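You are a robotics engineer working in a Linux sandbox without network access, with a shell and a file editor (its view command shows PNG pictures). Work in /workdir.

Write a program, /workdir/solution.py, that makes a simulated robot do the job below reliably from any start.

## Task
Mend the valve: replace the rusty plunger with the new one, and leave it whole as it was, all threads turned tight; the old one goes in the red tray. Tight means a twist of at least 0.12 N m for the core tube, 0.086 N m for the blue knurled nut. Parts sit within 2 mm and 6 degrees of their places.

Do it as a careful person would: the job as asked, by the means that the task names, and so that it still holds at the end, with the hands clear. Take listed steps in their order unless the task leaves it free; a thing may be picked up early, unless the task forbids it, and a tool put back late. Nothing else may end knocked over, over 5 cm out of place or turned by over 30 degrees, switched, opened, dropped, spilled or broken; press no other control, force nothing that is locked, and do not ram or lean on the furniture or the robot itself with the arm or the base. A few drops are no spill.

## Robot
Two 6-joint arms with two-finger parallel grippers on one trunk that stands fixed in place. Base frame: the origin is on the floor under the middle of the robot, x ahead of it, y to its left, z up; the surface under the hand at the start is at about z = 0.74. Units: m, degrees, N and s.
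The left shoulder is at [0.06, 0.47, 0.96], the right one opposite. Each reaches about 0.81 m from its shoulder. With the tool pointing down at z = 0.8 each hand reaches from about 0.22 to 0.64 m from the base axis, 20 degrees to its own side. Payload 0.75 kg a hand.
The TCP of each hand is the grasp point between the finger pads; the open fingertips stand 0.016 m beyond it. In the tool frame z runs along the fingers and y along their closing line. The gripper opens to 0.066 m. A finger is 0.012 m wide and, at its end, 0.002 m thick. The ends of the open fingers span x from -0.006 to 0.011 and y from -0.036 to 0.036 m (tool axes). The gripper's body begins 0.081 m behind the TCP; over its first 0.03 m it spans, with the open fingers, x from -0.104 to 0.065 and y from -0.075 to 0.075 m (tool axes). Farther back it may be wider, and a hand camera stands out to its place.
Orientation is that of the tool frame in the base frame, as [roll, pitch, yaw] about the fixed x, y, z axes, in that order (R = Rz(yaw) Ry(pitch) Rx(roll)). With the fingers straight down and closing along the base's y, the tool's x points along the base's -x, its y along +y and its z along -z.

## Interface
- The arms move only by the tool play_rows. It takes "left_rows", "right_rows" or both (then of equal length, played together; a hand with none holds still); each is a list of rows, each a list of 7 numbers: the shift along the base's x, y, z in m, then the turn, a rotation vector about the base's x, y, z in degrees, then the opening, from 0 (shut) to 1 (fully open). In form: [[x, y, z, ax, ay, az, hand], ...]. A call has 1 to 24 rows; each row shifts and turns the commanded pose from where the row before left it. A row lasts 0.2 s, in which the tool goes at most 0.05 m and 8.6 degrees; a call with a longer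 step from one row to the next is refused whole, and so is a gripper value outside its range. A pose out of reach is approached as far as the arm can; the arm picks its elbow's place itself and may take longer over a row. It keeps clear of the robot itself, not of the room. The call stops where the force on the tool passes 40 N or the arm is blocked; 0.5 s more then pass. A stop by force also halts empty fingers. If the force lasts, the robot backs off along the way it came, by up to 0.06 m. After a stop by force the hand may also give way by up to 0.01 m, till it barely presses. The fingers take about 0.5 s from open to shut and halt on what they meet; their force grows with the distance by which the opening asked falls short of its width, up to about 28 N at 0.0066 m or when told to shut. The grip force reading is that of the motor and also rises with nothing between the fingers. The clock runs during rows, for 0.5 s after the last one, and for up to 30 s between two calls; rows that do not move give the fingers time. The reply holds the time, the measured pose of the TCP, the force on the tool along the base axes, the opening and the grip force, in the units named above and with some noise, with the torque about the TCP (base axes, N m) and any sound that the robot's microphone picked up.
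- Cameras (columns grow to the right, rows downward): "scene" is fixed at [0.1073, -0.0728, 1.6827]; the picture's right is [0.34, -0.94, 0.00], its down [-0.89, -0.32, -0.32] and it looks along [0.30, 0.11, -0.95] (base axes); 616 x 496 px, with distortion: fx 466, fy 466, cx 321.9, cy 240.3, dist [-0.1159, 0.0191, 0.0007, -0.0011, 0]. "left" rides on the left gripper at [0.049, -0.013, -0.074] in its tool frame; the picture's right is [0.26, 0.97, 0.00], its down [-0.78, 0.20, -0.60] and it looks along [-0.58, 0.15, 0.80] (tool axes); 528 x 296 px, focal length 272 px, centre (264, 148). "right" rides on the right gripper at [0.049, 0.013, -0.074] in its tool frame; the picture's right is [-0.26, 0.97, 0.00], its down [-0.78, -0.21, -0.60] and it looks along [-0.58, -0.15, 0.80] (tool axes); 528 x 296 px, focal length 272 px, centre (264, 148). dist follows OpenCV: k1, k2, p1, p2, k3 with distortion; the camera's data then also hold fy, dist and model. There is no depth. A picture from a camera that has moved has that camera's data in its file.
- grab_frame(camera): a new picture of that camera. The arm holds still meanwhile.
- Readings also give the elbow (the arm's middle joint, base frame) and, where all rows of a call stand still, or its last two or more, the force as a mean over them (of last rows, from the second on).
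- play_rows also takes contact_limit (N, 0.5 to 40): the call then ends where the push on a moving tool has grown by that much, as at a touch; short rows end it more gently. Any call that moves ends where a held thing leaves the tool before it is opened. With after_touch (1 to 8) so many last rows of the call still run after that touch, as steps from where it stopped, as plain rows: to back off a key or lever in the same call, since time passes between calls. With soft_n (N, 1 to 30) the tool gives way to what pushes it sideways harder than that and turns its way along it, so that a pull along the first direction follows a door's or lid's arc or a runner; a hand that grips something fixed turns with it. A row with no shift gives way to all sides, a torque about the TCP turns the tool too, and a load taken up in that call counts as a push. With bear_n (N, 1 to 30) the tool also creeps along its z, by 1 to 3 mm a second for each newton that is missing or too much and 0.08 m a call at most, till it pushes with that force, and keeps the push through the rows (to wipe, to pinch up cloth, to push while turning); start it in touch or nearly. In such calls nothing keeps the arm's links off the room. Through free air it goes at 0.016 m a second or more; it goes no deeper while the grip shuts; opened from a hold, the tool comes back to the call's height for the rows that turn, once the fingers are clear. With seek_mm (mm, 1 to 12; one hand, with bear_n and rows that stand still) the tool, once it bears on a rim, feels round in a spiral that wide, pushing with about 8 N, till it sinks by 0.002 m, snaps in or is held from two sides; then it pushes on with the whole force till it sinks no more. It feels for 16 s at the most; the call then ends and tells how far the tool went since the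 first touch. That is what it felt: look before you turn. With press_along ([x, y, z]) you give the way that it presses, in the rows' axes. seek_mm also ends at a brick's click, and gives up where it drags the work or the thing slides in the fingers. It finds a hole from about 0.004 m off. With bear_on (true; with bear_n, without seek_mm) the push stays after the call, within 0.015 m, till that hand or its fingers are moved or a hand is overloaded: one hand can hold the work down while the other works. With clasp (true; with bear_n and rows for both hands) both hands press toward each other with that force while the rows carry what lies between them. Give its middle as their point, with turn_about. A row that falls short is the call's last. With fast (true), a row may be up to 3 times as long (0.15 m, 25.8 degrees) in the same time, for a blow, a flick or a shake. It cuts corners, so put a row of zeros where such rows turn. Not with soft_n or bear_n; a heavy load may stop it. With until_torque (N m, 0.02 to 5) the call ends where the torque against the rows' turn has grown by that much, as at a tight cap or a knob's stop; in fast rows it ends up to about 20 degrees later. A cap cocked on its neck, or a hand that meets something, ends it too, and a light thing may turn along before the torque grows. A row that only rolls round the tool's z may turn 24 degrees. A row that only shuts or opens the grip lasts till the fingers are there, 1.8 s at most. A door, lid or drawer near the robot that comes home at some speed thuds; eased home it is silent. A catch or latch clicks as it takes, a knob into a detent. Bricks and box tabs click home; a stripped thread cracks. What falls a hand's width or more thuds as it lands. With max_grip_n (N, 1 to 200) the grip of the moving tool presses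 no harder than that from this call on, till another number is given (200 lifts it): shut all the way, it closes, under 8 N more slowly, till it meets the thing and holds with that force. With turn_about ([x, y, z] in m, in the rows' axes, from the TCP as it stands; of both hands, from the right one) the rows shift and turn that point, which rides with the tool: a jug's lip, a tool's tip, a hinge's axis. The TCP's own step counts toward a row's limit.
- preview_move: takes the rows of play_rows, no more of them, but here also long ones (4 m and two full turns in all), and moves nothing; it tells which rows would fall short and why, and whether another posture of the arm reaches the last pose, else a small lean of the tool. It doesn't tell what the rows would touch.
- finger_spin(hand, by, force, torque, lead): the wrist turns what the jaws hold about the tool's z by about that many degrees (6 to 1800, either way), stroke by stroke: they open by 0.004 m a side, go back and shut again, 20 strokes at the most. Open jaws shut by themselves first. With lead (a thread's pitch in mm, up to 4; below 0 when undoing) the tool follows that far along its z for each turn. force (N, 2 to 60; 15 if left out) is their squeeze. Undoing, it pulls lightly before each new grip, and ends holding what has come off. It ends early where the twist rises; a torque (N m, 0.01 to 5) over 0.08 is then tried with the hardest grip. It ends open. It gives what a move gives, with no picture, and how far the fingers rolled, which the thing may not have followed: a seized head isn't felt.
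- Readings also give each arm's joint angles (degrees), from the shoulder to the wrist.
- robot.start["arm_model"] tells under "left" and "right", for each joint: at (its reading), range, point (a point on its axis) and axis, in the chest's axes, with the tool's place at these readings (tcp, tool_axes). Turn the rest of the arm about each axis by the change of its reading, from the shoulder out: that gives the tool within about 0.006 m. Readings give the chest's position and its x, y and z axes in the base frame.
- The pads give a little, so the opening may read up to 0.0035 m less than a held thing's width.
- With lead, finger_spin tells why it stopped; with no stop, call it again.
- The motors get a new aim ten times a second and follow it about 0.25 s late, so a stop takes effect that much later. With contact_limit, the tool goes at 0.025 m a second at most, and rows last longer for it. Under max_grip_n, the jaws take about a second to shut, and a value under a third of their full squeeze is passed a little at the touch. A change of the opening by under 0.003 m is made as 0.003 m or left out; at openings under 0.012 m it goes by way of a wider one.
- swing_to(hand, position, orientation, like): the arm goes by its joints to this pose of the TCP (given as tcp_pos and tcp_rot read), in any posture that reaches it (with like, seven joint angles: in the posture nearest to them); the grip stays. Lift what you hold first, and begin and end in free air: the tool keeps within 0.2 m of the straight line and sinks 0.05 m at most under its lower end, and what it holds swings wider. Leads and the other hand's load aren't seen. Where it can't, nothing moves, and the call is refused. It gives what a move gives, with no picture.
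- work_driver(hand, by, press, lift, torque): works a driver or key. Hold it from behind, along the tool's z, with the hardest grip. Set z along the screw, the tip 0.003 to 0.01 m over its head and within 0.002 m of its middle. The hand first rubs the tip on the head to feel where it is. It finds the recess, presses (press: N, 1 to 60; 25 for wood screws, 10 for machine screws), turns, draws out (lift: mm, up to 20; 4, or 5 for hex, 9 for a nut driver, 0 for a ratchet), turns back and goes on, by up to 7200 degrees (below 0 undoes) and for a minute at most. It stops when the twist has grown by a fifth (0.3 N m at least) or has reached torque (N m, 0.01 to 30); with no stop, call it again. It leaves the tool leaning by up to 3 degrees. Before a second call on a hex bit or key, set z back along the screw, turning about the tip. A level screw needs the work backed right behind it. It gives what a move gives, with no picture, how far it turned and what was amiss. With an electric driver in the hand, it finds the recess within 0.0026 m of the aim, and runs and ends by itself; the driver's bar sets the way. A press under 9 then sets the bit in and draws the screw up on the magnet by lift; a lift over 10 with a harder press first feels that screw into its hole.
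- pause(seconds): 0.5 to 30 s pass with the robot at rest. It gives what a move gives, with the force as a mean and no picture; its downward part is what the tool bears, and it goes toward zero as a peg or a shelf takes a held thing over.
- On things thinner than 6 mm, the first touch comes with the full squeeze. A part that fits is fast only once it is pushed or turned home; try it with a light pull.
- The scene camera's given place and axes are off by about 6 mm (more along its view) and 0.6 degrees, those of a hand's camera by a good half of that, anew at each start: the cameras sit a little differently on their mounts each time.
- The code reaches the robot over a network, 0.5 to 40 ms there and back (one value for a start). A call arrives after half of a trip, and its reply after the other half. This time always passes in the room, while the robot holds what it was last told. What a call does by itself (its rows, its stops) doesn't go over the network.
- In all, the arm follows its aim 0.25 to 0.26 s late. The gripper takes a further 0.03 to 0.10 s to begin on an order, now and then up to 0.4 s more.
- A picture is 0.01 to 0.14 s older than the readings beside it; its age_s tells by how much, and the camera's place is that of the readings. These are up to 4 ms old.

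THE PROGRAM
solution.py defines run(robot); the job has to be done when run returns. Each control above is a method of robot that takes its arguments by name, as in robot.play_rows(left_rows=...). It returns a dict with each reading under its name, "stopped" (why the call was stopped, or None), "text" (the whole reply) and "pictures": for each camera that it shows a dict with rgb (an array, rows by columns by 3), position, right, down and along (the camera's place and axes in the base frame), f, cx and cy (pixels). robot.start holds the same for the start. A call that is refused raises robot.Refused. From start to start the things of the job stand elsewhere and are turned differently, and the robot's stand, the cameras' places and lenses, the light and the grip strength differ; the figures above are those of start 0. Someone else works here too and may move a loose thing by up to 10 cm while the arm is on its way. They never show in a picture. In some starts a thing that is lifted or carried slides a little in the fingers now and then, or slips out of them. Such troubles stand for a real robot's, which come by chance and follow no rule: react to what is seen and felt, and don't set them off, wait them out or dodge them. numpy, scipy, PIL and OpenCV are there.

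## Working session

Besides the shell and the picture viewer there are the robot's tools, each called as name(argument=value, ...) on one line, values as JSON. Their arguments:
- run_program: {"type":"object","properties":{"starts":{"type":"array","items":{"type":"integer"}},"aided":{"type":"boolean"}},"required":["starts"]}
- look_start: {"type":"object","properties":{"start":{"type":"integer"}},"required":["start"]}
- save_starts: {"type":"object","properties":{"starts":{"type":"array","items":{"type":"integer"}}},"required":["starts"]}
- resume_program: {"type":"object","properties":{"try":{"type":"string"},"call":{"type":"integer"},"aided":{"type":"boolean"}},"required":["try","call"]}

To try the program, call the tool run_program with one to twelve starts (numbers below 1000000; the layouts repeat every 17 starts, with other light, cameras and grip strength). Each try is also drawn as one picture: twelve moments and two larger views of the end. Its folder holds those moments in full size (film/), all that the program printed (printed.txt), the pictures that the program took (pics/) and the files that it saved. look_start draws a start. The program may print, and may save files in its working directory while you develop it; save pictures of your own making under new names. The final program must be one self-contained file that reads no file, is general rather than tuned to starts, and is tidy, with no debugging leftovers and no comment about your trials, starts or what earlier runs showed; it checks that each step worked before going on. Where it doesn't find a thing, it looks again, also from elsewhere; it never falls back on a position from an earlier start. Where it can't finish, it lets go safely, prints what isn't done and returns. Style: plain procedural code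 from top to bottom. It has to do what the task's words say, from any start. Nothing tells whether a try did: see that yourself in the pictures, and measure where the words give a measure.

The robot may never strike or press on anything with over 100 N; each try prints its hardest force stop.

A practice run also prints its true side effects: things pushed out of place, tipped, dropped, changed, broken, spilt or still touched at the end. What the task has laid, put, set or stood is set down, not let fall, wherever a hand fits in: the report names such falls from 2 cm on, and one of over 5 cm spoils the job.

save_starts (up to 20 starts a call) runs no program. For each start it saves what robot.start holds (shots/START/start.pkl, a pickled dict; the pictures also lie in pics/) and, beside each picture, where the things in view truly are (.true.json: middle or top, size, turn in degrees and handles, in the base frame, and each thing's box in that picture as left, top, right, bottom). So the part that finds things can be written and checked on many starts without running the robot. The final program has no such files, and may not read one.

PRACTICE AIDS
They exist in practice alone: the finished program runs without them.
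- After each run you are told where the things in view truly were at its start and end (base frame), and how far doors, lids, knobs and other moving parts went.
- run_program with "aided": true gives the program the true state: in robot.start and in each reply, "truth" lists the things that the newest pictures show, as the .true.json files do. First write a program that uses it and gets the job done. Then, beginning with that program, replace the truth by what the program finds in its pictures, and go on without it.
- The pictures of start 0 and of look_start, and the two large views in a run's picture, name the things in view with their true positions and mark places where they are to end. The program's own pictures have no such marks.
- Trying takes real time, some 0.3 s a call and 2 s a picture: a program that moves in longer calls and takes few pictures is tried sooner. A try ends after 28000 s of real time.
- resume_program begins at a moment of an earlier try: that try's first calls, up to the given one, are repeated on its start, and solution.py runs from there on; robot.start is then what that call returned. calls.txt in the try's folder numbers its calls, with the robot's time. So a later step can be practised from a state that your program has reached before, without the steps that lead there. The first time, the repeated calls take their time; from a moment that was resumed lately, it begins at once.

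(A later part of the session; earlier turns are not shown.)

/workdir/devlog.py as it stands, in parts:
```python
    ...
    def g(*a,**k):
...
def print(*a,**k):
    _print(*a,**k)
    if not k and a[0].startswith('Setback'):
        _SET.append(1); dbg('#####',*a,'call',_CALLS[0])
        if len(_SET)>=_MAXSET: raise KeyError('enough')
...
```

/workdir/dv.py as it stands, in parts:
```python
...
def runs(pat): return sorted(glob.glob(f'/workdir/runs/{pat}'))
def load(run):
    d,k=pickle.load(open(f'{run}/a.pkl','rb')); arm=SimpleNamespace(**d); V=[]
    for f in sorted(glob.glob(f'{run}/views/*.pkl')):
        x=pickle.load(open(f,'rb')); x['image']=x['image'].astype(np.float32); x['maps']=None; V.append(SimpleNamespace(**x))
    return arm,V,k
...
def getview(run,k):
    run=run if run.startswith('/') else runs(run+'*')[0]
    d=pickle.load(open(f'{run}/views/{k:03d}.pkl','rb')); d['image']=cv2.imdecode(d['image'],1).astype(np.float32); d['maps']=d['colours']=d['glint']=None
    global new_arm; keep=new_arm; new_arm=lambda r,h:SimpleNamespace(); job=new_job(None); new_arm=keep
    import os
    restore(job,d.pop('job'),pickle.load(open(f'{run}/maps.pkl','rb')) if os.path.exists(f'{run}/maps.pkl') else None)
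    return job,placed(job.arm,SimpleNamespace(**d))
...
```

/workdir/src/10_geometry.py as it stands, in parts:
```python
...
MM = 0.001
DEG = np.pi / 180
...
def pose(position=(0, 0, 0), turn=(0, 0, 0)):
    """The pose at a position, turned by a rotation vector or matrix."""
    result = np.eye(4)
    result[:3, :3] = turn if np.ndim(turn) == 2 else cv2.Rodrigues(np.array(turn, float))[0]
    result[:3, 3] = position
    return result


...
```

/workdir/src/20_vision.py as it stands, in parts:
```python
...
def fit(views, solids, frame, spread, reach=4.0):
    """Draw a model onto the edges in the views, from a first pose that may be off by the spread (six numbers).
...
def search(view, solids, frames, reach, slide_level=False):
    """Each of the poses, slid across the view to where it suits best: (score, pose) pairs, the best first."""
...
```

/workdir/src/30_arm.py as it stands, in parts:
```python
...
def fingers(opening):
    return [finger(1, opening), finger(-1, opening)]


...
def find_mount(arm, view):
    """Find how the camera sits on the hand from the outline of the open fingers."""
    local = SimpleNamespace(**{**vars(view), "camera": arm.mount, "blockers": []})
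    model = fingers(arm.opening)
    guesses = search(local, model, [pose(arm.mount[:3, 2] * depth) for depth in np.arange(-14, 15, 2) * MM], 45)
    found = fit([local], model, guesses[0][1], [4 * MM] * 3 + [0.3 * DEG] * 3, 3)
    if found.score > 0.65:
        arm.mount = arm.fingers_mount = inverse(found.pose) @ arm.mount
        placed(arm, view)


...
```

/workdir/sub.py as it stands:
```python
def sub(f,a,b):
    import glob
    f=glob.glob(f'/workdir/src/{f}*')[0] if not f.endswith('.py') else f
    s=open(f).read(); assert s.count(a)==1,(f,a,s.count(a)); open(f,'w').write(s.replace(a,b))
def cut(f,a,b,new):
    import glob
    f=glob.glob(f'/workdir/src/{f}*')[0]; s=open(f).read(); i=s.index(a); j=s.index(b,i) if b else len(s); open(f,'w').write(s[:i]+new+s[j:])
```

```bash
cd /workdir && cat src/70*.py src/80*.py; cat devlog.py drops.py; cat lg.sh sb.sh
```

```text
# ---------------------------------------------------------------- threads

PITCH = 1.5 * MM


def turn_part(job, part, angle):
    """Turn a threaded part, out with a positive angle, while the hand follows the thread."""
    rise = PITCH * angle / (2 * np.pi)
    part.thread.out += rise
    roll(job.arm, angle, rise)


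def grip_thread(job, part, wrist):
    """Shut the jaws on a threaded part in the valve with the wrist wound to one end. Gives the part's pose."""
    arm, thread = job.arm, part.thread

    def grip_at(frame, yaw):
        return in_reach(arm, pointing(frame[:3, 3] + Z * (thread.tip + 16 * MM), yaw), reach=FULL_REACH)

    frame = seat_of(part, job.valve)
    tool = grip_at(frame, outward(job, frame[:3, 3]) + wrist)
    if np.linalg.norm(tool[:3, 3] - arm.tool[:3, 3]) > 5 * MM:
        travel(job, aloft(job, tool))
        set_jaws(arm, jaws_for(thread.width))
        lower(arm, tool)
    elif stretch(arm, tool) > REACH - 0.02:  # a stretched arm sways as its wrist rolls
        move(arm, shifted(tool, Z * 8 * MM))
    roll(arm, wrist - arm.joints[5])
    view = look(arm)
    valve, yaw = valve_in(job, view), heading(-arm.tool[:3, 0])
    if part.period:
        match_seated(job, part, view, valve)
        way = np.sign(wrist)
        yaw -= way * ((way * (yaw - heading(seat_of(part, valve)[:3, 1])) + 4 * DEG) % part.period - 4 * DEG)
    frame = seat_of(part, valve)
    settle(arm, grip_at(frame, yaw), within=0.7 * MM, tries=24)
    if not shut_on(job, part, thread.width):
        raise Setback(f"the fingers didn't get a proper grip on the {part.name}")
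    return frame


def comes_off(arm):
    """Pull lightly, and give whether what the hand holds rises with it, rather than sliding in the fingers."""
    nudge(arm, arm.joints + SAG)
    before = arm.tool
    move(arm, shifted(before, Z * 8 * MM), speed=4 * MM, free=False)
    risen = arm.tool[2, 3] - before[2, 3]
    return risen > 7.5 * MM or risen > 2.5 * MM and force(arm)[2] > -7


def unscrew(job, part):
    """Undo a threaded part stroke by stroke, and lift it off."""
    arm, thread = job.arm, part.thread
    for _ in range(int(thread.length / PITCH * 2) + 4):
        frame = grip_thread(job, part, -WOUND)
        hold = inverse(arm.tool) @ frame
        turn_part(job, part, WOUND - arm.joints[5])
        start = arm.tool
        if thread.out > thread.length - PITCH and comes_off(arm):
            return lift(job, part, hold, start)
        let_go(arm, jaws_for(thread.width))
    raise Setback(f"the {part.name} doesn't come off")


def stroke_in(job, part, nearly_tight):
    """Screw in for one stroke, by small steps near the seat. Gives how far it went till the twist was reached, or None."""
    arm, thread = job.arm, part.thread
    first, centre, twists = arm.joints[5], arm.tool[:2, 3], [0, 0]
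    while arm.joints[5] > 2 * DEG - WOUND and np.linalg.norm(arm.tool[:2, 3] - centre) < 5 * MM:
        far = thread.out > 1.3 * MM
        step = 2 * DEG if twists[-1] > 0.07 or nearly_tight else 55 * DEG if far else 7 * DEG
        turn_part(job, part, -min(step, arm.joints[5] + WOUND))
        reading = arm.reply[arm.hand + "_torque"][2]
        twists.append(reading - np.median(thread.idle))
        if far:
            thread.idle.append(reading)
        if min(twists[-2:]) > thread.twist or twists[-1] > thread.twist + 0.15:
            return first - arm.joints[5]
    return None


def tighten(job, part):
    """Screw a part in till a fresh grip meets the twist at once."""
    went = None
    for _ in range(int(part.thread.length / PITCH * 2) + 6):
        grip_thread(job, part, WOUND)
        went = stroke_in(job, part, went is not None)
        let_go(job.arm, jaws_for(part.thread.width))
        if went is not None and went < 15 * DEG:
            part.thread.out = 0.0
            return
    raise Setback(f"the {part.name} doesn't come tight")


def slacken(job, part):
    grip_thread(job, part, -WOUND)
    turn_part(job, part, np.pi)
    let_go(job.arm, jaws_for(part.thread.width))


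def start_thread(job, part):
    """Turn a part that has just been set on its thread, and try whether the thread has caught."""
    arm = job.arm
    part.thread.out, hold = part.thread.length, job.hold
    turn_part(job, part, -WOUND - arm.joints[5])
    start = arm.tool
    if comes_off(arm):
        lift(job, part, hold, start)
        raise Setback(f"the thread of the {part.name} didn't catch")
    let_go(arm, jaws_for(part.thread.width))
# ---------------------------------------------------------------- the job

def clear_away_right_arm(job):
    move(new_arm(job.arm.robot, "right"), pointing([0.3, -0.33, TABLE + 0.32], 0))


def strip(job):
    """Take off the nut, the coil, the core tube and the spring, and set them aside."""
    for part in (job.nut, job.coil, job.tube, job.spring):
        locate(job, part)
        if part.seated:
            if part.thread:
                unscrew(job, part)
            else:
                confirm(job, part)
                fetch(job, part, all_round(free_spots(job)[0]), SLIGHT_LEANS)
            park(job)


def discard(job):
    """Set the rusty plunger down in the tray. One that has fallen in is set down afresh, if the hand can get at it."""
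    part, tray = job.old, job.tray

    def in_tray():
        return not part.seated and within(tray.pose, middle(part, part.pose), [47, 35])

    def goal():
        return best_place(job, part, job.hold, resting(job, part, tray.pose[:3, 3], resting_turn(job)))[1]

    locate(job, tray)
    locate(job, part)
    frame = whereabouts(job, part)
    cost, hold = best_hold(job, part, resting(job, part, tray.pose[:3, 3], frame[:3, :3]), plain_leans(frame))
    if cost < 4 or not in_tray():
        take(job, part, hold)
        sighted(job, tray, hover(job, goal()), 15)
        put_down(job, goal())
    if not in_tray():
        raise Setback("the rusty plunger isn't in the tray")


def refit(job, part):
    """Put a part into the valve, tighten it if it has a thread, and see that it sits right."""
    if part.fitted:
        return
    locate(job, part)
    if not part.seated:
        entries = [shifted(seat, Z * part.entry) for seat in seats_for(job, part)]
        fetch(job, part, entries, [0] if part.thread else SLIGHT_LEANS, WOUND if part.thread else 0)
        insert(job)
        if part.thread:
            start_thread(job, part)
        else:
            release(job)
    if part.thread:
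        tighten(job, part)
    confirm(job, part)
    part.fitted = True


def true_up_coil(job):
    """See that the coil faces the way it did at first, and turn it back where it doesn't."""
    coil, nut = job.coil, job.nut
    for _ in range(4):
        confirm(job, coil)
        if abs(coil.spin) < (4.5 if nut.seated else 2.0) * DEG:
            return
        if nut.seated:
            nut.fitted = False
            slacken(job, nut)
        square_coil(job)
        if nut.seated:
            refit(job, nut)
    raise Setback("the coil doesn't stay square to the valve")


def rebuild(job):
    """Put in the new plunger, the spring, the core tube, the coil and the nut."""
    locate(job, job.tube)
    if not job.tube.seated:  # after a setback, the spring is looked at again before it is covered
        job.spring.fitted = False
    for part in (job.new, job.spring, job.tube, job.coil):
        refit(job, part)
    true_up_coil(job)
    refit(job, job.nut)
    true_up_coil(job)


def free_hand(job):
    """Leave the hand empty and up in the clear, with what it held set down."""
    arm, part = job.arm, job.held
    if part is not None:
        set_jaws(arm, 0)
        if arm.opening > part.width / 2:
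            move(arm, aloft(job, arm.tool), speed=8 * MM)
            return park(job)
        lose(part, arm.tool @ job.hold)
        job.held = None
    if arm.grip == 0:
        let_go(arm, jaws_for(arm.opening))
    if job.valve is not None:
        move(arm, aloft(job, arm.tool), speed=0.015)


def persevere(job, step, tries):
    """Do a step, taking it up again after each setback. Gives whether it was done."""
    for again in range(tries):
        try:
            if again:
                free_hand(job)
            step(job)
            return True
        except (Setback, job.arm.robot.Refused) as setback:
            print("Setback:", setback)
    return False


def withdraw(job):
    free_hand(job)
    move(job.arm, in_reach(job.arm, above(job, job.arm.tool, TABLE + 0.24)))


def run(robot):
    job = new_job(robot)
    steps = [("move the right arm aside", clear_away_right_arm, 1),
             ("find the valve, the tray and the new plunger", survey, 2),
             ("take the valve apart", strip, 10),
             ("put the rusty plunger in the tray", discard, 8),
             ("rebuild the valve with the new plunger", rebuild, 16)]
    while steps and persevere(job, *steps[0][1:]):
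        steps.pop(0)
    persevere(job, withdraw, 3)
    print("Not done: " + "; ".join(words for words, _, _ in steps) if steps else "The valve is mended.")
import pickle as _pk, os as _os, functools as _ft
np.set_printoptions(suppress=True,precision=1,linewidth=200)
_LOG=open('dev.txt','w'); _VIEWS=[]; _TRUTH={}; _DEPTH=[0]; _CALLS=[0]; _JOB=[None]; _STACK=[]
def dbg(*a): print('  '*_DEPTH[0]+' '.join(str(x) for x in a),file=_LOG,flush=True)
U6=np.array([1e3]*3+[57.3]*3)
def _job_state():
    job=_JOB[0]; d=dict(vars(job)); d['arm']={a:b for a,b in vars(job.arm).items() if a not in('robot','reply')}
    d['things']=[{a:b for a,b in vars(t).items() if a not in('colour','solids','corners')} for t in job.things]
    d['held']=job.held and job.held.name
    for k in 'nut coil tube spring old new tray holder cells bare into_clutter'.split(): d.pop(k,None)
    return d
def restore(job,d,maps=None):
    for k,v in d.items():
        if k=='arm': vars(job.arm).update(v)
        elif k=='things':
            for t,s in zip(job.things,v): vars(t).update(s)
        elif k=='held': job.held=next((t for t in job.things if t.name==v),None)
        else: setattr(job,k,v)
    if maps: vars(job).update(maps)
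_look=look
def look(arm):
    v=_look(arm); _CALLS[0]+=1; d=dict(vars(v)); d['image']=cv2.imencode('.png',d['image'].astype(np.uint8))[1]; d['t']=arm.reply['t']; d['job']=_job_state(); d['stack']=list(_STACK); d['truth']=dict(_TRUTH)
    _os.makedirs('views',exist_ok=True); _pk.dump(d,open(f'views/{len(_VIEWS):03d}.pkl','wb')); dbg('look',len(_VIEWS),'call',_CALLS[0]); _VIEWS.append(1)
    return v
_drive=drive
def drive(arm,aims,still=1,**o):
    try: return _drive(arm,aims,still,**o)
    finally:
        r=arm.reply; h=arm.hand
        dbg('. ',r['t'],arm.tool[:3,3]*1e3,'tilt',arm.tool[:2,2]*57.3,'q6 %.0f'%(arm.joints[5]/DEG),'F',r[h+'_contact_force'],'Tz',r[h+'_torque'][2],'op',r[h+'_opening'],r[h+'_grip_force'],r['stopped'] or '',extra(r))
_note=note
def note(arm,reply):
    if reply is not getattr(arm,'reply',None) and reply is not arm.robot.start: _CALLS[0]+=1
    _TRUTH.update({t['name']:t for t in reply.get('truth',[])}); return _note(arm,reply)
def extra(r):
    return ' / '.join(l for l in r['text'].split('\n') if not l.startswith(('t:','left_','right_','chest','left joints','right joints','stopped','truth')))[:200]
def _show(x):
    if isinstance(x,np.ndarray) and x.shape==(4,4): return '<%s z%s y%.0f>'%(x[:3,3]*1e3,(x[:3,2]*100).round().astype(int),heading(x[:3,0])/DEG)
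    if isinstance(x,(float,np.floating)): return '%.4g'%x
    if isinstance(x,(bool,np.bool_,int,str)) or x is None: return str(x)
    if isinstance(x,tuple): return '('+', '.join(map(_show,x))+')'
    if hasattr(x,'name'): return x.name
    if hasattr(x,'score'): return 'fit %.2f m%.2f n%d %s'%(x.score,getattr(x,'merit',0),x.count,_show(x.pose))
    if isinstance(x,list) and x and hasattr(x[0],'score'): return ' | '.join(map(_show,x[:3]))
    return ''
def _trace(name,quiet=False):
    f=globals()[name]
    def g(*a,**k):
        head=name+' '+' '.join(s for s in map(_show,a) if s)
        if not quiet: dbg('>',head,'call',_CALLS[0])
        _DEPTH[0]+=1; _STACK.append(name)
        try: r=f(*a,**k)
        except Setback as e: _DEPTH[0]-=1; _STACK.pop(); dbg('!',name,e); raise
        _DEPTH[0]-=1; _STACK.pop()
        if quiet: dbg('=',head,'->',_show(r))
        elif r is not None: dbg('<',name,_show(r))
        return r
    globals()[name]=g
for _n in 'survey strip discard rebuild free_hand study_valve hunt recognise examine in_valve take park put_down insert shift fetch grasp square_coil slacken refit true_up_coil unscrew tighten start_thread grip_thread stroke_in lower draw_up'.split(): _trace(_n)
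for _n in 'spot_valve leads convincing best_hold comes_off shut_on is_clear settle'.split(): _trace(_n,True)
_fit=fit
def fit(*a,**k):
    r=_fit(*a,**k); _fit.last=r; return r
_check_hold=check_hold
def check_hold(job,view):
    h=job.hold; r=_check_hold(job,view); dbg('= hold',job.held.name,r,_show(job.hold),'chg',step_between(h,job.hold)*U6); return r
_valve_in=valve_in
def valve_in(job,view):
    r=_valve_in(job,view); dbg('= valve %.2f n%d'%(_fit.last.score,_fit.last.count),step_between(job.valve,_fit.last.pose)*U6); return r
_new_job=new_job
def new_job(robot):
    _JOB[0]=_new_job(robot); return _JOB[0]
_map=map_table
def map_table(job,views):
    _map(job,views); _pk.dump(dict(cells=job.cells,bare=job.bare,into_clutter=job.into_clutter),open('maps.pkl','wb'))
_match=match
def match(*a,**k):
    r=_match(*a,**k)
    if _STACK and _STACK[-1] in('in_valve','grip_thread','study_valve'): dbg('= match',_show(r))
    return r
_SET=[]; _print=print; _MAXSET=6
def print(*a,**k):
    _print(*a,**k)
    if not k and a[0].startswith('Setback'):
        _SET.append(1); dbg('#####',*a,'call',_CALLS[0])
        if len(_SET)>=_MAXSET: raise KeyError('enough')
_run=run
def run(robot):
    try: _run(robot)
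    except KeyError as e:
        if 'enough' not in str(e): raise
    _pk.dump(_TRUTH,open('truth.pkl','wb'))
_MAXSET=14; _DROP=SimpleNamespace(rng=None,left=None,n=0,count={})
_P={'nut':.4,'coil':.4,'core tube':.4,'spring':.4,'rusty plunger':.6,'new plunger':.5}; _NDROP=4; _SPAN=0.4
_lift=lift
def lift(job,part,hold,start):
    d=_DROP
    if d.rng is None: d.rng=np.random.default_rng(int(job.arm.robot.start['pictures']['left']['rgb'].astype(int).sum()))
    d.left=d.rng.uniform(0.0,_SPAN) if d.n<_NDROP and d.count.get(part.name,0)<1 and d.rng.random()<_P[part.name] else None
    return _lift(job,part,hold,start)
_run2=run
def run(robot):
    class R:
        def __getattr__(s,n): return getattr(robot,n)
        def play_rows(s,**k):
            job,d=_JOB[0],_DROP; rows=k.get('left_rows')
            if rows and job.held is not None and d.left is not None and rows[0][6]==0:
                for i,r in enumerate(rows):
                    d.left-=np.linalg.norm(r[:3])
                    if d.left<0:
                        g=min(1,(job.arm.opening+0.008)/FULL_OPENING)
                        rep=robot.play_rows(left_rows=rows[:i]+[x[:6]+[g] for x in rows[i:i+3]])
                        robot.play_rows(left_rows=[[0]*6+[g]]*2); rep=robot.play_rows(left_rows=[[0]*7]*2); _CALLS[0]+=2
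                        d.left=None; d.n+=1; d.count[job.held.name]=1; rep['stopped']='induced drop of '+job.held.name+' in '+'/'.join(_STACK[-2:]); return rep
            return robot.play_rows(**k)
    _run2(R())
#!/bin/bash
# lg.sh run [from-pattern] [lines]
f=/workdir/runs/$1/dev.txt
sed -n "/${2:-survey}/,\$p" $f | grep -v '^ *\. ' | grep -v -e 'look ' -e settle -e '> lower' -e '= valve' -e '< grip_thread' -e 'shut_on.*True'| head -${3:-60} | cut -c1-150
#!/bin/bash
# sb.sh run [context]: what led to each setback
./lg.sh $1 '> survey' 5000 | grep -v -e '^ *!' -e '> take' -e '> fetch' -e '> refit' -e '> free_hand' -e '> rebuild' | grep -B${2:-7} "#####" | sed 's/^ *//; s/; the commanded pose is now the measured one//'
```

```bash
cd /workdir && cat dv.py t54.py t53.py
```

```text
import glob, pickle, sys, numpy as np, cv2
from PIL import Image
exec(compile(''.join(open(f).read() for f in sorted(glob.glob('/workdir/src/[0-8]*.py'))),'lib','exec'))
np.set_printoptions(suppress=True,precision=2,linewidth=200)
def draw(view,items,scale=3,crop=None,color=(255,255,0),auto=None):
    v=cv2.resize(np.clip(view.image,0,255).astype(np.uint8),None,fx=scale,fy=scale,interpolation=cv2.INTER_CUBIC); allp=[]
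    for solids,frame in items:
        _,px,_=visible_edges(view,solids,frame,3); allp.append(px)
        for p in px: cv2.circle(v,(int((p[0]+.5)*scale),int((p[1]+.5)*scale)),1 if scale>2.5 else 0,color,-1)
    if auto:
        c=np.concatenate(allp); c=(c.min(0)+c.max(0))/2 if len(c) else np.array([264,148]); 
        v=np.pad(v,((auto[1],auto[1]),(auto[0],auto[0]),(0,0))); x=int(c[0]*scale+auto[0]/2); y=int(c[1]*scale+auto[1]/2); v=v[y:y+auto[1],x:x+auto[0]]
    if crop: v=v[int(crop[1]*scale):int(crop[3]*scale),int(crop[0]*scale):int(crop[2]*scale)]
    return np.ascontiguousarray(v[::-1,::-1])
def tile(T,cols=3,out='/workdir/v/a.png'):
    T=list(T)
    while len(T)%cols: T.append(np.zeros_like(T[0]))
    Image.fromarray(np.vstack([np.hstack(T[i:i+cols]) for i in range(0,len(T),cols)])).save(out)
def tune(make,params,cases,steps=(1,0.5,0.25,0.12),refit=None,keys=None):
    """coordinate search on shape params; cases: list of [view,frame]"""
    def score(p):
        S=make(**p); t=0;n=0
        for view,frame in cases:
            _,px,nn=visible_edges(view,S,frame)
            if len(px)<2: continue
            o,s=edge_peaks(view,px,nn,3); t+=((s*np.exp(-0.5*(o/1.0)**2)).max(1)-0.35).sum(); n+=len(px)
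        return t
    p=dict(params); best=score(p)
    for st in steps:
        for k in (keys or p):
            for sg in (1,-1):
                while True:
                    q=dict(p); q[k]+=sg*st; s=score(q)
                    if s>best: best,p=s,q
                    else: break
        if refit: refit(make(**p)); best=score(p)
    return {k:round(v,2) for k,v in p.items()}
def lv(run,k):
    d=pickle.load(open(f'/workdir/runs/{run}/views/{k:03d}.pkl','rb')); d['image']=d['image'].astype(np.float32); return SimpleNamespace(**d)
U6=np.array([1e3]*3+[57.3]*3)
def runs(pat): return sorted(glob.glob(f'/workdir/runs/{pat}'))
def load(run):
    d,k=pickle.load(open(f'{run}/a.pkl','rb')); arm=SimpleNamespace(**d); V=[]
    for f in sorted(glob.glob(f'{run}/views/*.pkl')):
        x=pickle.load(open(f,'rb')); x['image']=x['image'].astype(np.float32); x['maps']=None; V.append(SimpleNamespace(**x))
    return arm,V,k
def replace(arm,v):
    v.tool=true_tool(arm,v.joints,v.read,arm.errors); v.camera=v.tool@arm.mount; v.blockers=moved(fingers(v.opening),v.tool); return v
exec(compile(''.join(open('/workdir/devlog.py').read().split('def restore')[1].split('_look=look')[0].join(['def restore',''])),'dl','exec'))
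def getview(run,k):
    run=run if run.startswith('/') else runs(run+'*')[0]
    d=pickle.load(open(f'{run}/views/{k:03d}.pkl','rb')); d['image']=cv2.imdecode(d['image'],1).astype(np.float32); d['maps']=d['colours']=d['glint']=None
    global new_arm; keep=new_arm; new_arm=lambda r,h:SimpleNamespace(); job=new_job(None); new_arm=keep
    import os
    restore(job,d.pop('job'),pickle.load(open(f'{run}/maps.pkl','rb')) if os.path.exists(f'{run}/maps.pkl') else None)
    return job,placed(job.arm,SimpleNamespace(**d))
def allviews(run):
    run=run if run.startswith('/') else runs(run+'*')[0]
    for k in range(len(glob.glob(f'{run}/views/*.pkl'))): yield (k,*getview(run,k))
def localview(job,v): return SimpleNamespace(**{**vars(v),'camera':job.arm.mount,'blockers':moved(fingers(v.opening),pose())})
from dv import *
for run in ('046_start57','046_start58','045_start41'):
    job,v=getview(run,14); arm=job.arm; g=arm.given_mount; T=[]
    for k in (0,1,2,4,6):
        j0,v0=getview(run,k); local=SimpleNamespace(**{**vars(v0),'camera':g,'blockers':[]}); model=fingers(v0.opening)
        gs=search(local,model,[pose(g[:3,2]*depth) for depth in np.arange(-18,19,2)*MM],55); fs=[fit([local],model,x[1],[4*MM]*3+[.3*DEG]*3,3) for x in gs[:6]]
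        print(run,k,' | '.join('%.2f>%.2f %.1f'%(x[0],f.score,-(g[:3,:3].T@f.pose[:3,3])[2]*1e3) for x,f in zip(gs,fs)))
        if k in (0,2): T.append(draw(local,[(model,fs[0].pose)],scale=1.8,color=(255,0,0)))
    if run.endswith('57'): tile(T,2)
from dv import *
for run in runs('037_*')+runs('04[56]_*'):
    job,v=getview(run,14); j0,v0=getview(run,0); arm=job.arm
    g=arm.given_mount; d=step_between(g,arm.fingers_mount); 
    local=SimpleNamespace(**{**vars(v0),'camera':g,'blockers':[]}); model=fingers(v0.opening)
    gs=search(local,model,[pose(g[:3,2]*depth) for depth in np.arange(-14,15,2)*MM],45); f=fit([local],model,gs[0][1],[4*MM]*3+[.3*DEG]*3,3)
    print(run[-11:],g[:3,:3].T@d[:3]*1e3,d[3:]/DEG,'final',g[:3,:3].T@step_between(g,arm.mount)[:3]*1e3,'z %.1f'%(job.valve[2,3]*1e3),'score %.2f'%f.score,'f',v.focal,v0.opening)
```

```bash
cd /workdir && time python t54.py; ls runs | wc -l; du -sh runs; df -h /workdir | tail -1
```

```text
046_start57 0 0.77>0.76 13.2 | 0.71>0.90 6.5 | 0.61>0.76 13.2 | 0.54>0.67 2.5 | 0.52>0.65 1.5 | 0.52>0.76 13.2
046_start57 1 0.78>0.75 13.1 | 0.71>0.91 6.5 | 0.61>0.75 13.1 | 0.53>0.91 6.5 | 0.52>0.75 13.1 | 0.50>0.61 0.5
046_start57 2 0.78>0.76 13.1 | 0.71>0.92 6.5 | 0.61>0.76 13.1 | 0.56>0.92 6.5 | 0.51>0.76 13.2 | 0.50>0.57 -0.7
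046_start57 4 0.78>0.69 12.9 | 0.72>0.91 6.5 | 0.61>0.69 12.9 | 0.53>0.91 6.5 | 0.51>0.69 12.9 | 0.49>0.63 2.3
046_start57 6 0.76>0.73 13.1 | 0.69>0.91 6.5 | 0.61>0.73 13.1 | 0.51>0.64 3.6 | 0.49>0.58 -0.2 | 0.49>0.73 13.1
046_start58 0 0.74>0.89 -10.7 | 0.65>0.89 -10.7 | 0.65>0.89 -10.8 | 0.53>0.90 -10.7 | 0.52>0.89 -10.8 | 0.48>0.64 -2.8
046_start58 1 0.80>0.91 -10.5 | 0.70>0.92 -10.4 | 0.69>0.92 -10.5 | 0.57>0.92 -10.5 | 0.55>0.92 -10.3 | 0.53>0.92 -10.6
046_start58 2 0.81>0.92 -10.4 | 0.71>0.92 -10.5 | 0.70>0.91 -10.6 | 0.56>0.92 -10.5 | 0.55>0.92 -10.4 | 0.52>0.91 -10.7
046_start58 4 0.79>0.91 -10.5 | 0.69>0.92 -10.5 | 0.69>0.91 -10.5 | 0.55>0.92 -10.5 | 0.53>0.91 -10.4 | 0.52>0.92 -10.5
046_start58 6 0.78>0.91 -10.5 | 0.68>0.90 -10.6 | 0.68>0.91 -10.5 | 0.54>0.90 -10.6 | 0.54>0.91 -10.4 | 0.51>0.90 -10.7
045_start41 0 0.70>0.85 -2.7 | 0.66>0.79 3.8 | 0.56>0.86 -2.8 | 0.54>0.79 3.8 | 0.54>0.78 3.8 | 0.50>0.78 3.8
045_start41 1 0.79>0.91 -2.5 | 0.77>0.80 3.9 | 0.62>0.91 -2.5 | 0.59>0.80 3.9 | 0.57>0.67 -7.7 | 0.57>0.80 3.9
045_start41 2 0.78>0.92 -2.5 | 0.77>0.80 3.8 | 0.61>0.92 -2.5 | 0.59>0.80 3.8 | 0.56>0.80 3.8 | 0.55>0.74 -3.3
045_start41 4 0.78>0.91 -2.5 | 0.76>0.73 3.6 | 0.61>0.91 -2.5 | 0.57>0.74 3.6 | 0.55>0.75 -3.4 | 0.51>0.61 -9.6
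045_start41 6 0.72>0.89 -2.5 | 0.72>0.77 3.8 | 0.56>0.77 3.8 | 0.55>0.88 -2.6 | 0.51>0.77 3.8 | 0.50>0.65 -8.1
113
4.1G	runs
/dev/vda        252G  6.7G   75G   9% /
real	0m2.466s
user	0m2.452s
sys	0m0.176s
```

```bash
cd /workdir && cat > t55.py <<'E'
from dv import *
for run in runs('037_*')+runs('04[0-6]_*'):
    try: job,v=getview(run,14)
    except Exception as e: continue
    arm=job.arm; g=arm.given_mount; out=[]
    for k in (0,1,6):
        j0,v0=getview(run,k); local=SimpleNamespace(**{**vars(v0),'camera':g,'blockers':[]}); model=fingers(v0.opening)
        gs=search(local,model,[pose(g[:3,2]*depth) for depth in np.arange(-20,21,2)*MM],55); fs=[fit([local],model,x[1],[4*MM]*3+[.3*DEG]*3,3) for x in gs[:8]]
        fs.sort(key=lambda f:-f.score); dep=lambda f:-(g[:3,:3].T@f.pose[:3,3])[2]*1e3
        o=next((f for f in fs if abs(dep(f)-dep(fs[0]))>2),fs[-1])
        out.append('%.2f %5.1f  vs %.2f %5.1f'%(fs[0].score,dep(fs[0]),o.score,dep(o)))
    print(run[-11:],' | '.join(out),' z %.1f'%(job.valve[2,3]*1e3))
E
time python t55.py
```

```text
/037_start0 0.94   0.0  vs 0.63  -6.1 | 0.94   0.0  vs 0.62  -6.5 | 0.94   0.1  vs 0.63  -6.7  z 740.0
037_start11 0.85   6.5  vs 0.79  14.8 | 0.86   6.9  vs 0.80  14.9 | 0.84   6.9  vs 0.75  14.9  z 740.2
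037_start12 0.92   4.6  vs 0.75  11.8 | 0.90   4.6  vs 0.73  11.7 | 0.88   4.6  vs 0.72  11.7  z 740.1
037_start16 0.91  -3.1  vs 0.60  -4.9 | 0.92  -3.0  vs 0.92  -3.1 | 0.90  -3.0  vs 0.48  -8.7  z 740.8
037_start18 0.90  -3.0  vs 0.80   4.5 | 0.91  -3.0  vs 0.80   4.5 | 0.89  -3.0  vs 0.76   4.5  z 740.8
037_start22 0.91  -0.2  vs 0.74   7.1 | 0.92  -0.2  vs 0.75   7.1 | 0.90  -0.2  vs 0.72   7.0  z 739.9
037_start24 0.86  -2.2  vs 0.78   5.0 | 0.91  -2.0  vs 0.79   5.1 | 0.90  -2.0  vs 0.75   5.0  z 739.2
037_start26 0.92   2.8  vs 0.82  10.4 | 0.92   2.9  vs 0.82  10.5 | 0.89   2.8  vs 0.78  10.5  z 741.0
037_start27 0.93   1.8  vs 0.76   8.6 | 0.93   1.8  vs 0.78   8.6 | 0.90   1.8  vs 0.75   8.6  z 740.1
037_start29 0.88  -2.8  vs 0.65  -9.6 | 0.89  -2.8  vs 0.61 -10.7 | 0.84  -2.8  vs 0.63  -9.2  z 740.8
037_start50 0.93  -2.7  vs 0.64   1.2 | 0.96  -2.7  vs 0.65   1.0 | 0.94  -2.7  vs 0.63   1.1  z 740.4
/037_start9 0.89   1.3  vs 0.73   8.9 | 0.89   1.5  vs 0.74   9.0 | 0.87   1.0  vs 0.72   9.0  z 738.1
045_start34 0.92   0.5  vs 0.74   7.8 | 0.92   0.5  vs 0.74   7.7 | 0.92   0.5  vs 0.74   7.8  z 739.5
045_start35 0.87   4.0  vs 0.66  10.9 | 0.87   4.0  vs 0.66  10.7 | 0.87   4.0  vs 0.65   9.4  z 740.9
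045_start36 0.92  -5.9  vs 0.92  -5.9 | 0.95  -5.8  vs 0.95  -5.8 | 0.91  -5.9  vs 0.91  -5.9  z 739.6
045_start37 0.92  -2.0  vs 0.78   4.9 | 0.94  -2.0  vs 0.79   4.8 | 0.90  -2.0  vs 0.75   4.8  z 740.9
045_start38 0.92  -1.2  vs 0.77   6.6 | 0.92  -1.2  vs 0.76   6.5 | 0.91  -1.2  vs 0.75   6.6  z 739.6
045_start39 0.90   1.1  vs 0.66   3.7 | 0.90   1.2  vs 0.89   1.0 | 0.90   1.2  vs 0.88   1.0  z 738.3
045_start41 0.86  -2.8  vs 0.79   3.8 | 0.91  -2.5  vs 0.80   3.9 | 0.89  -2.5  vs 0.77   3.8  z 738.8
045_start42 0.94   0.6  vs 0.73  19.5 | 0.92   0.6  vs 0.70  19.4 | 0.91   0.6  vs 0.62   5.5  z 739.7
045_start43 0.88   1.5  vs 0.65  11.4 | 0.87   1.6  vs 0.59  -2.8 | 0.87   1.6  vs 0.62  10.9  z 738.6
045_start45 0.88  -5.6  vs 0.59 -10.5 | 0.92  -5.6  vs 0.69  -9.3 | 0.91  -5.5  vs 0.91  -5.5  z 739.2
045_start46 0.89  -4.6  vs 0.75   2.0 | 0.90  -4.7  vs 0.76   2.0 | 0.88  -4.6  vs 0.76   2.0  z 739.0
045_start67 0.92   0.3  vs 0.61  -3.0 | 0.95   0.3  vs 0.63  -2.7 | 0.93   0.3  vs 0.64  -3.0  z 739.3
046_start51 0.92  -5.8  vs 0.62  -0.9 | 0.93  -5.8  vs 0.60  -1.1 | 0.93  -5.8  vs 0.72  -8.0  z 739.4
046_start52 0.94  -3.3  vs 0.76   3.7 | 0.94  -3.3  vs 0.75   3.6 | 0.94  -3.3  vs 0.74   3.6  z 740.5
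046_start53 0.89   0.5  vs 0.63  -6.3 | 0.90   0.5  vs 0.66  -4.0 | 0.90   0.5  vs 0.69  -1.7  z 740.0
046_start54 0.86  -0.7  vs 0.72  -3.1 | 0.91  -0.5  vs 0.62  -6.9 | 0.89  -0.5  vs 0.69   7.0  z 740.7
046_start55 0.91   6.6  vs 0.70   3.9 | 0.91   6.5  vs 0.64  14.2 | 0.90   6.5  vs 0.62   2.1  z 740.1
046_start56 0.92  -4.5  vs 0.77   2.6 | 0.92  -4.5  vs 0.78   2.7 | 0.92  -4.5  vs 0.75   2.6  z 739.9
046_start57 0.90   6.5  vs 0.76  13.2 | 0.91   6.5  vs 0.75  13.1 | 0.91   6.5  vs 0.73  13.1  z 733.4
046_start58 0.90 -10.7  vs 0.64  -2.8 | 0.92 -10.5  vs 0.65  -2.6 | 0.91 -10.4  vs 0.90 -10.7  z 737.0
046_start59 0.95  -8.2  vs 0.80  -1.2 | 0.94  -8.2  vs 0.78  -1.3 | 0.92  -8.1  vs 0.76  -1.3  z 739.6
046_start61 0.94   2.6  vs 0.79  10.6 | 0.94   2.6  vs 0.78  10.6 | 0.92   2.6  vs 0.73  10.6  z 740.0
046_start62 0.87   4.2  vs 0.76  12.2 | 0.91   4.5  vs 0.78  12.3 | 0.87   4.4  vs 0.60  -1.4  z 739.1
046_start64 0.92   5.4  vs 0.67   3.4 | 0.94   5.4  vs 0.68   3.1 | 0.91   5.4  vs 0.61   1.9  z 740.8
real	0m13.632s
user	0m12.803s
sys	0m0.947s
```

```bash
cd /workdir && cat > e.py <<'E'
from sub import *
sub('30','''    guesses = search(local, model, [pose(arm.mount[:3, 2] * depth) for depth in np.arange(-14, 15, 2) * MM], 45)
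    found = fit([local], model, guesses[0][1], [4 * MM] * 3 + [0.3 * DEG] * 3, 3)
    if found.score > 0.65:''','''    guesses = search(local, model, [pose(arm.mount[:3, 2] * depth) for depth in np.arange(-20, 21, 2) * MM], 55)
    found = max((fit([local], model, guess, [4 * MM] * 3 + [0.3 * DEG] * 3, 3) for _, guess in guesses[:8]),
                key=lambda found: found.score)
    if found.score > 0.7:''')
E
python e.py; for r in 51 52 53 54; do echo == $r; grep -n -B14 -A3 'induced drop' runs/046_start$r/dev.txt | grep -v '^[0-9]*- *!' | cut -c1-190 | grep -B8 -A1 -e 'induced drop of coil' -e 'induced drop of new' | head -24; done; ls runs/046_start52
```

```text
== 51
629-            = settle <[296.1 -95.6 779.6] z[  1 -17 -98] y93> -> True
630-              .  633.8 [295.7 -95.4 779.2] tilt [  0.2 -10.6] q6 -25 F [-0.7, 1.6, 2.0] Tz 0.07 op 0.0126 33.2  
631-              .  634.7 [295.7 -95.5 779.2] tilt [  0.2 -10.6] q6 -25 F [-0.2, 1.3, 1.5] Tz 0.13 op 0.0126 32.8  
632-            = shut_on new plunger 0.0139 -> True
633-          < grasp <[ 8.7  0.4 39.6] z[-18   0 -98] y90>
634-          .  636.0 [295.1 -93.2 782.4] tilt [-0.2 -9.6] q6 -25 F [1.8, -1.3, -2.4] Tz -0.01 op 0.0126 32.5  
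635-        > park  call 459
636-          .  638.4 [294.3 -94.  867.2] tilt [-0.5 -9.4] q6 -24 F [0.0, -1.5, -3.1] Tz -0.06 op 0.0126 32.5  
637:          .  642.1 [287.5  66.5 874.7] tilt [  0.1 -10.5] q6 -38 F [2.0, -4.2, -1.0] Tz 0.04 op 0.0 25.8 induced drop of new plunger in shift/park 
638:        ! park induced drop of new plunger in shift/park
639:      ! shift induced drop of new plunger in shift/park
640:    ! fetch induced drop of new plunger in shift/park
641:  ! refit induced drop of new plunger in shift/park
642:! rebuild induced drop of new plunger in shift/park
643:##### Setback: induced drop of new plunger in shift/park call 463
644-> free_hand  call 463
== 52
1902-            = settle <[276.1 338.9 772.6] z[-10 -34 -94] y73> -> True
1903-              .  2181.2 [275.9 338.6 772.9] tilt [ -6.3 -19.9] q6 -131 F [0.8, 2.4, 6.4] Tz -0.1 op 0.0389 23.2  
1904-              .  2182.1 [275.9 338.6 772.9] tilt [ -6.3 -19.9] q6 -131 F [2.0, 0.7, 5.8] Tz -0.13 op 0.0389 23.4  
1905-            = shut_on coil 0.0385 -> True
1906-          < grasp <[ 8.5 19.6 10.9] z[   0 -100    0] y0>
1907-          .  2183.5 [274.6 339.4 784.3] tilt [ -6.5 -19.6] q6 -127 F [1.4, 0.6, -5.9] Tz -0.02 op 0.0389 22.5  
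1908-        > park  call 1373
1909-          .  2192.0 [275.4 339.6 914.1] tilt [ -6.2 -19.5] q6 -104 F [0.3, 0.9, -5.6] Tz -0.01 op 0.0389 23.4  
1910:          .  2195.6 [395.4 337.8 914.2] tilt [  2.3 -19.6] q6 -84 F [-4.0, 1.2, 0.1] Tz -0.04 op 0.0 18.6 induced drop of coil in shift/park 
1911:        ! park induced drop of coil in shift/park
1912:      ! shift induced drop of coil in shift/park
1913:    ! fetch induced drop of coil in shift/park
1914:  ! refit induced drop of coil in shift/park
1915:! rebuild induced drop of coil in shift/park
1916:##### Setback: induced drop of coil in shift/park call 1377
1917-> free_hand  call 1377
== 53
655-          = settle <[325.6 -45.8 778.6] z[   0    0 -100] y-110> -> False
656-            .  722.6 [325.6 -45.2 775.8] tilt [-0.2 -0.5] q6 131 F [1.5, -3.5, -0.4] Tz -0.05 op 0.0126 32.9  
657-            .  723.5 [325.7 -45.2 776. ] tilt [-0.1 -0.5] q6 131 F [1.2, -2.0, 0.6] Tz -0.08 op 0.0126 33.2  
658-          = shut_on new plunger 0.0139 -> True
659-        < grasp <[ 3.7 -0.  37.5] z[   2    0 -100] y-105>
660-        .  724.9 [324.7 -43.7 784.2] tilt [-0.4  0. ] q6 131 F [-0.1, -1.9, -3.4] Tz -0.03 op 0.0126 33.1  
661-    > insert  call 475
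662-      .  726.3 [324.  -43.8 866.4] tilt [-0.6  0.3] q6 131 F [0.7, 0.0, -3.4] Tz -0.06 op 0.0126 32.7  
663:      .  733.4 [373.6 163.1 870.8] tilt [-0.2  0.3] q6 14 F [3.8, -4.2, -0.9] Tz 0.03 op 0.0 26.1 induced drop of new plunger in refit/insert 
664:    ! insert induced drop of new plunger in refit/insert
665:  ! refit induced drop of new plunger in refit/insert
666:! rebuild induced drop of new plunger in refit/insert
667:##### Setback: induced drop of new plunger in refit/insert call 479
668-> free_hand  call 479
--
1124-          = settle <[333.6 326.5 766.3] z[   1    1 -100] y164> -> True
1125-            .  1161.0 [333.5 327.1 765.2] tilt [0.2 0.7] q6 12 F [-1.6, 0.8, 3.1] Tz 0.02 op 0.0378 32.8  
1126-            .  1161.9 [333.5 327.1 765.2] tilt [0.2 0.7] q6 12 F [-0.9, 0.9, 4.5] Tz 0.05 op 0.0378 33.3  
1127-          = shut_on coil 0.0385 -> True
1128-        < grasp <[ 3.2 -0.5 23.9] z[   1    0 -100] y180>
1129-        .  1163.2 [332.  328.  775.7] tilt [-0.2  1. ] q6 12 F [1.1, -0.4, -5.0] Tz -0.02 op 0.0378 32.9  
1130-    > insert  call 823
1131-      .  1164.9 [333.  327.2 904.8] tilt [-0.1  0.6] q6 11 F [-0.4, -0.4, -5.0] Tz 0.08 op 0.0378 33.2  
1132:      .  1169.7 [373.1 216.8 907.7] tilt [0.  0.3] q6 -41 F [-1.9, 1.4, 0.0] Tz 0.02 op 0.0 23.4 induced drop of coil in refit/insert 
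== 54
279-        .  330.9 [389.4 206.3 879.7] tilt [0.2 0.7] q6 -47 F [-1.0, 0.9, -4.0] Tz 0.05 op 0.0378 33.4  
280-        .  332.1 [389.8 205.6 883.4] tilt [0.3 0.6] q6 -47 F [-0.3, 0.4, -5.2] Tz 0.03 op 0.0378 32.8  
281-        .  333.2 [390.3 206.3 886.4] tilt [0.4 0.8] q6 -47 F [0.1, -1.9, -4.7] Tz 0.05 op 0.0378 33.2  
282-        .  334.3 [389.4 205.9 888.6] tilt [0.3 0.5] q6 -47 F [1.1, -1.2, -5.2] Tz 0.07 op 0.0378 32.8  
283-        .  335.5 [388.9 206.1 891.6] tilt [0.1 0.7] q6 -47 F [-1.3, 0.0, -5.2] Tz 0.03 op 0.0378 33.1  
284-        .  336.6 [389.5 205.5 894.7] tilt [0.2 0.6] q6 -47 F [-0.1, -0.4, -4.3] Tz 0.07 op 0.0378 32.9  
285-  > park  call 205
286-    .  338.4 [390.2 205.3 905.5] tilt [0.1 0.6] q6 -47 F [0.1, -0.3, -5.9] Tz 0.03 op 0.0378 32.9  
287:    .  342.2 [441.  246.7 908.7] tilt [-0.1  0.1] q6 -21 F [-4.7, 2.0, -0.5] Tz -0.05 op 0.0 25.5 induced drop of coil in strip/park 
288:  ! park induced drop of coil in strip/park
289:! strip induced drop of coil in strip/park
290:##### Setback: induced drop of coil in strip/park call 209
291-> free_hand  call 209
calls.txt
dev.txt
film
film.png
maps.pkl
pics
printed.txt
solution.py
truth.pkl
views
```

```bash
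cd /workdir && for r in 51 52 53 54; do echo == $r; cat runs/046_start$r/printed.txt | cut -c1-200; python - <<E
import pickle
t=pickle.load(open('runs/046_start$r/truth.pkl','rb'))
for k,v in t.items():
    if k in('coil','new plunger','solenoid coil') or 'coil' in k or 'valve' in k: print(k,v.get('centre'),v.get('tilt'))
E
done; grep -n -i -e thud -e sound runs/046_start5[1-4]/dev.txt | cut -c1-260 | head -20
```

```text
== 51
Setback: induced drop of new plunger in shift/park
Setback: the new plunger is nowhere to be seen
Setback: the new plunger is nowhere to be seen
Setback: the new plunger is not where it was
Setback: the new plunger is nowhere to be seen
Setback: the new plunger is nowhere to be seen
Setback: the new plunger is not where it was
Setback: the new plunger is nowhere to be seen
Setback: the new plunger is not where it was
Setback: the new plunger is not where it was
Setback: the new plunger is nowhere to be seen
Setback: the new plunger is nowhere to be seen
Setback: the new plunger is nowhere to be seen
Setback: the new plunger is nowhere to be seen
new plunger [0.523, 0.158, 0.007] 90
black coil [0.324, 0.014, 0.759] 0
valve leaflet [0.731, 0.027, 0.873] 0
== 52
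Setback: stopped in row 10 (left hand): the held thing left the tool; the commanded pose is now the measured one
Setback: induced drop of core tube in unscrew/draw_up
Setback: the spring isn't in its place
Setback: the spring is nowhere to be seen
Setback: the spring is nowhere to be seen
Setback: the core tube is not where it was
Setback: the coil hasn't stayed where it was put
Setback: stopped in row 6 (left hand): the held thing left the tool; the commanded pose is now the measured one
Setback: stopped in row 5 (left hand): the held thing left the tool; the commanded pose is now the measured one
Setback: induced drop of coil in shift/park
Setback: the coil is nowhere to be seen
Setback: the coil is nowhere to be seen
Setback: the coil is nowhere to be seen
Setback: the coil is nowhere to be seen
new plunger [0.375, 0.155, 0.805] 0
black coil [0.464, 0.699, 0.02] 180
valve leaflet [0.673, 0.138, 0.873] 0
== 53
Setback: induced drop of nut in park/put_down
Setback: induced drop of core tube in strip/park
Setback: induced drop of new plunger in refit/insert
Setback: induced drop of coil in refit/insert
Setback: the coil is nowhere to be seen
Setback: the coil is nowhere to be seen
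Setback: the coil is not where it was
Setback: the coil is not where it was
Setback: the coil is nowhere to be seen
Setback: the coil is not where it was
Setback: the coil is nowhere to be seen
Setback: the coil is nowhere to be seen
Setback: the coil is nowhere to be seen
Setback: the coil is not where it was
new plunger [0.375, 0.205, 0.805] 0
black coil [0.303, 0.729, 0.019] 0
valve leaflet [0.666, 0.244, 0.873] 0
== 54
Setback: induced drop of coil in strip/park
Setback: the coil is nowhere to be seen
Setback: the coil is nowhere to be seen
Setback: the coil is nowhere to be seen
Setback: the coil is nowhere to be seen
Setback: the coil is nowhere to be seen
Setback: the coil is nowhere to be seen
Setback: the coil is nowhere to be seen
Setback: the coil is nowhere to be seen
Setback: the coil is nowhere to be seen
Not done: take the valve apart; put the rusty plunger in the tray; rebuild the valve with the new plunger
new plunger [0.307, 0.199, 0.763] 0
black coil [0.387, 1.032, 0.019] 90
valve leaflet [0.678, 0.197, 0.873] 0
runs/046_start52/dev.txt:286:    .  338.2 [445.3 262.5 907.6] tilt [-0.3  0.4] q6 -9 F [-0.7, -0.3, -1.0] Tz -0.06 op 0.0 18.5 stopped in row 10 (left hand): the held thing left the tool; the commanded pose is now the measured one heard: thud
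runs/046_start52/dev.txt:1746:      .  1966.6 [309.4 288.2 909.2] tilt [ 0.7 -0.1] q6 52 F [-0.4, 0.3, -1.9] Tz 0.04 op 0.0 17.8 stopped in row 6 (left hand): the held thing left the tool; the commanded pose is now the measured one heard: thud
```

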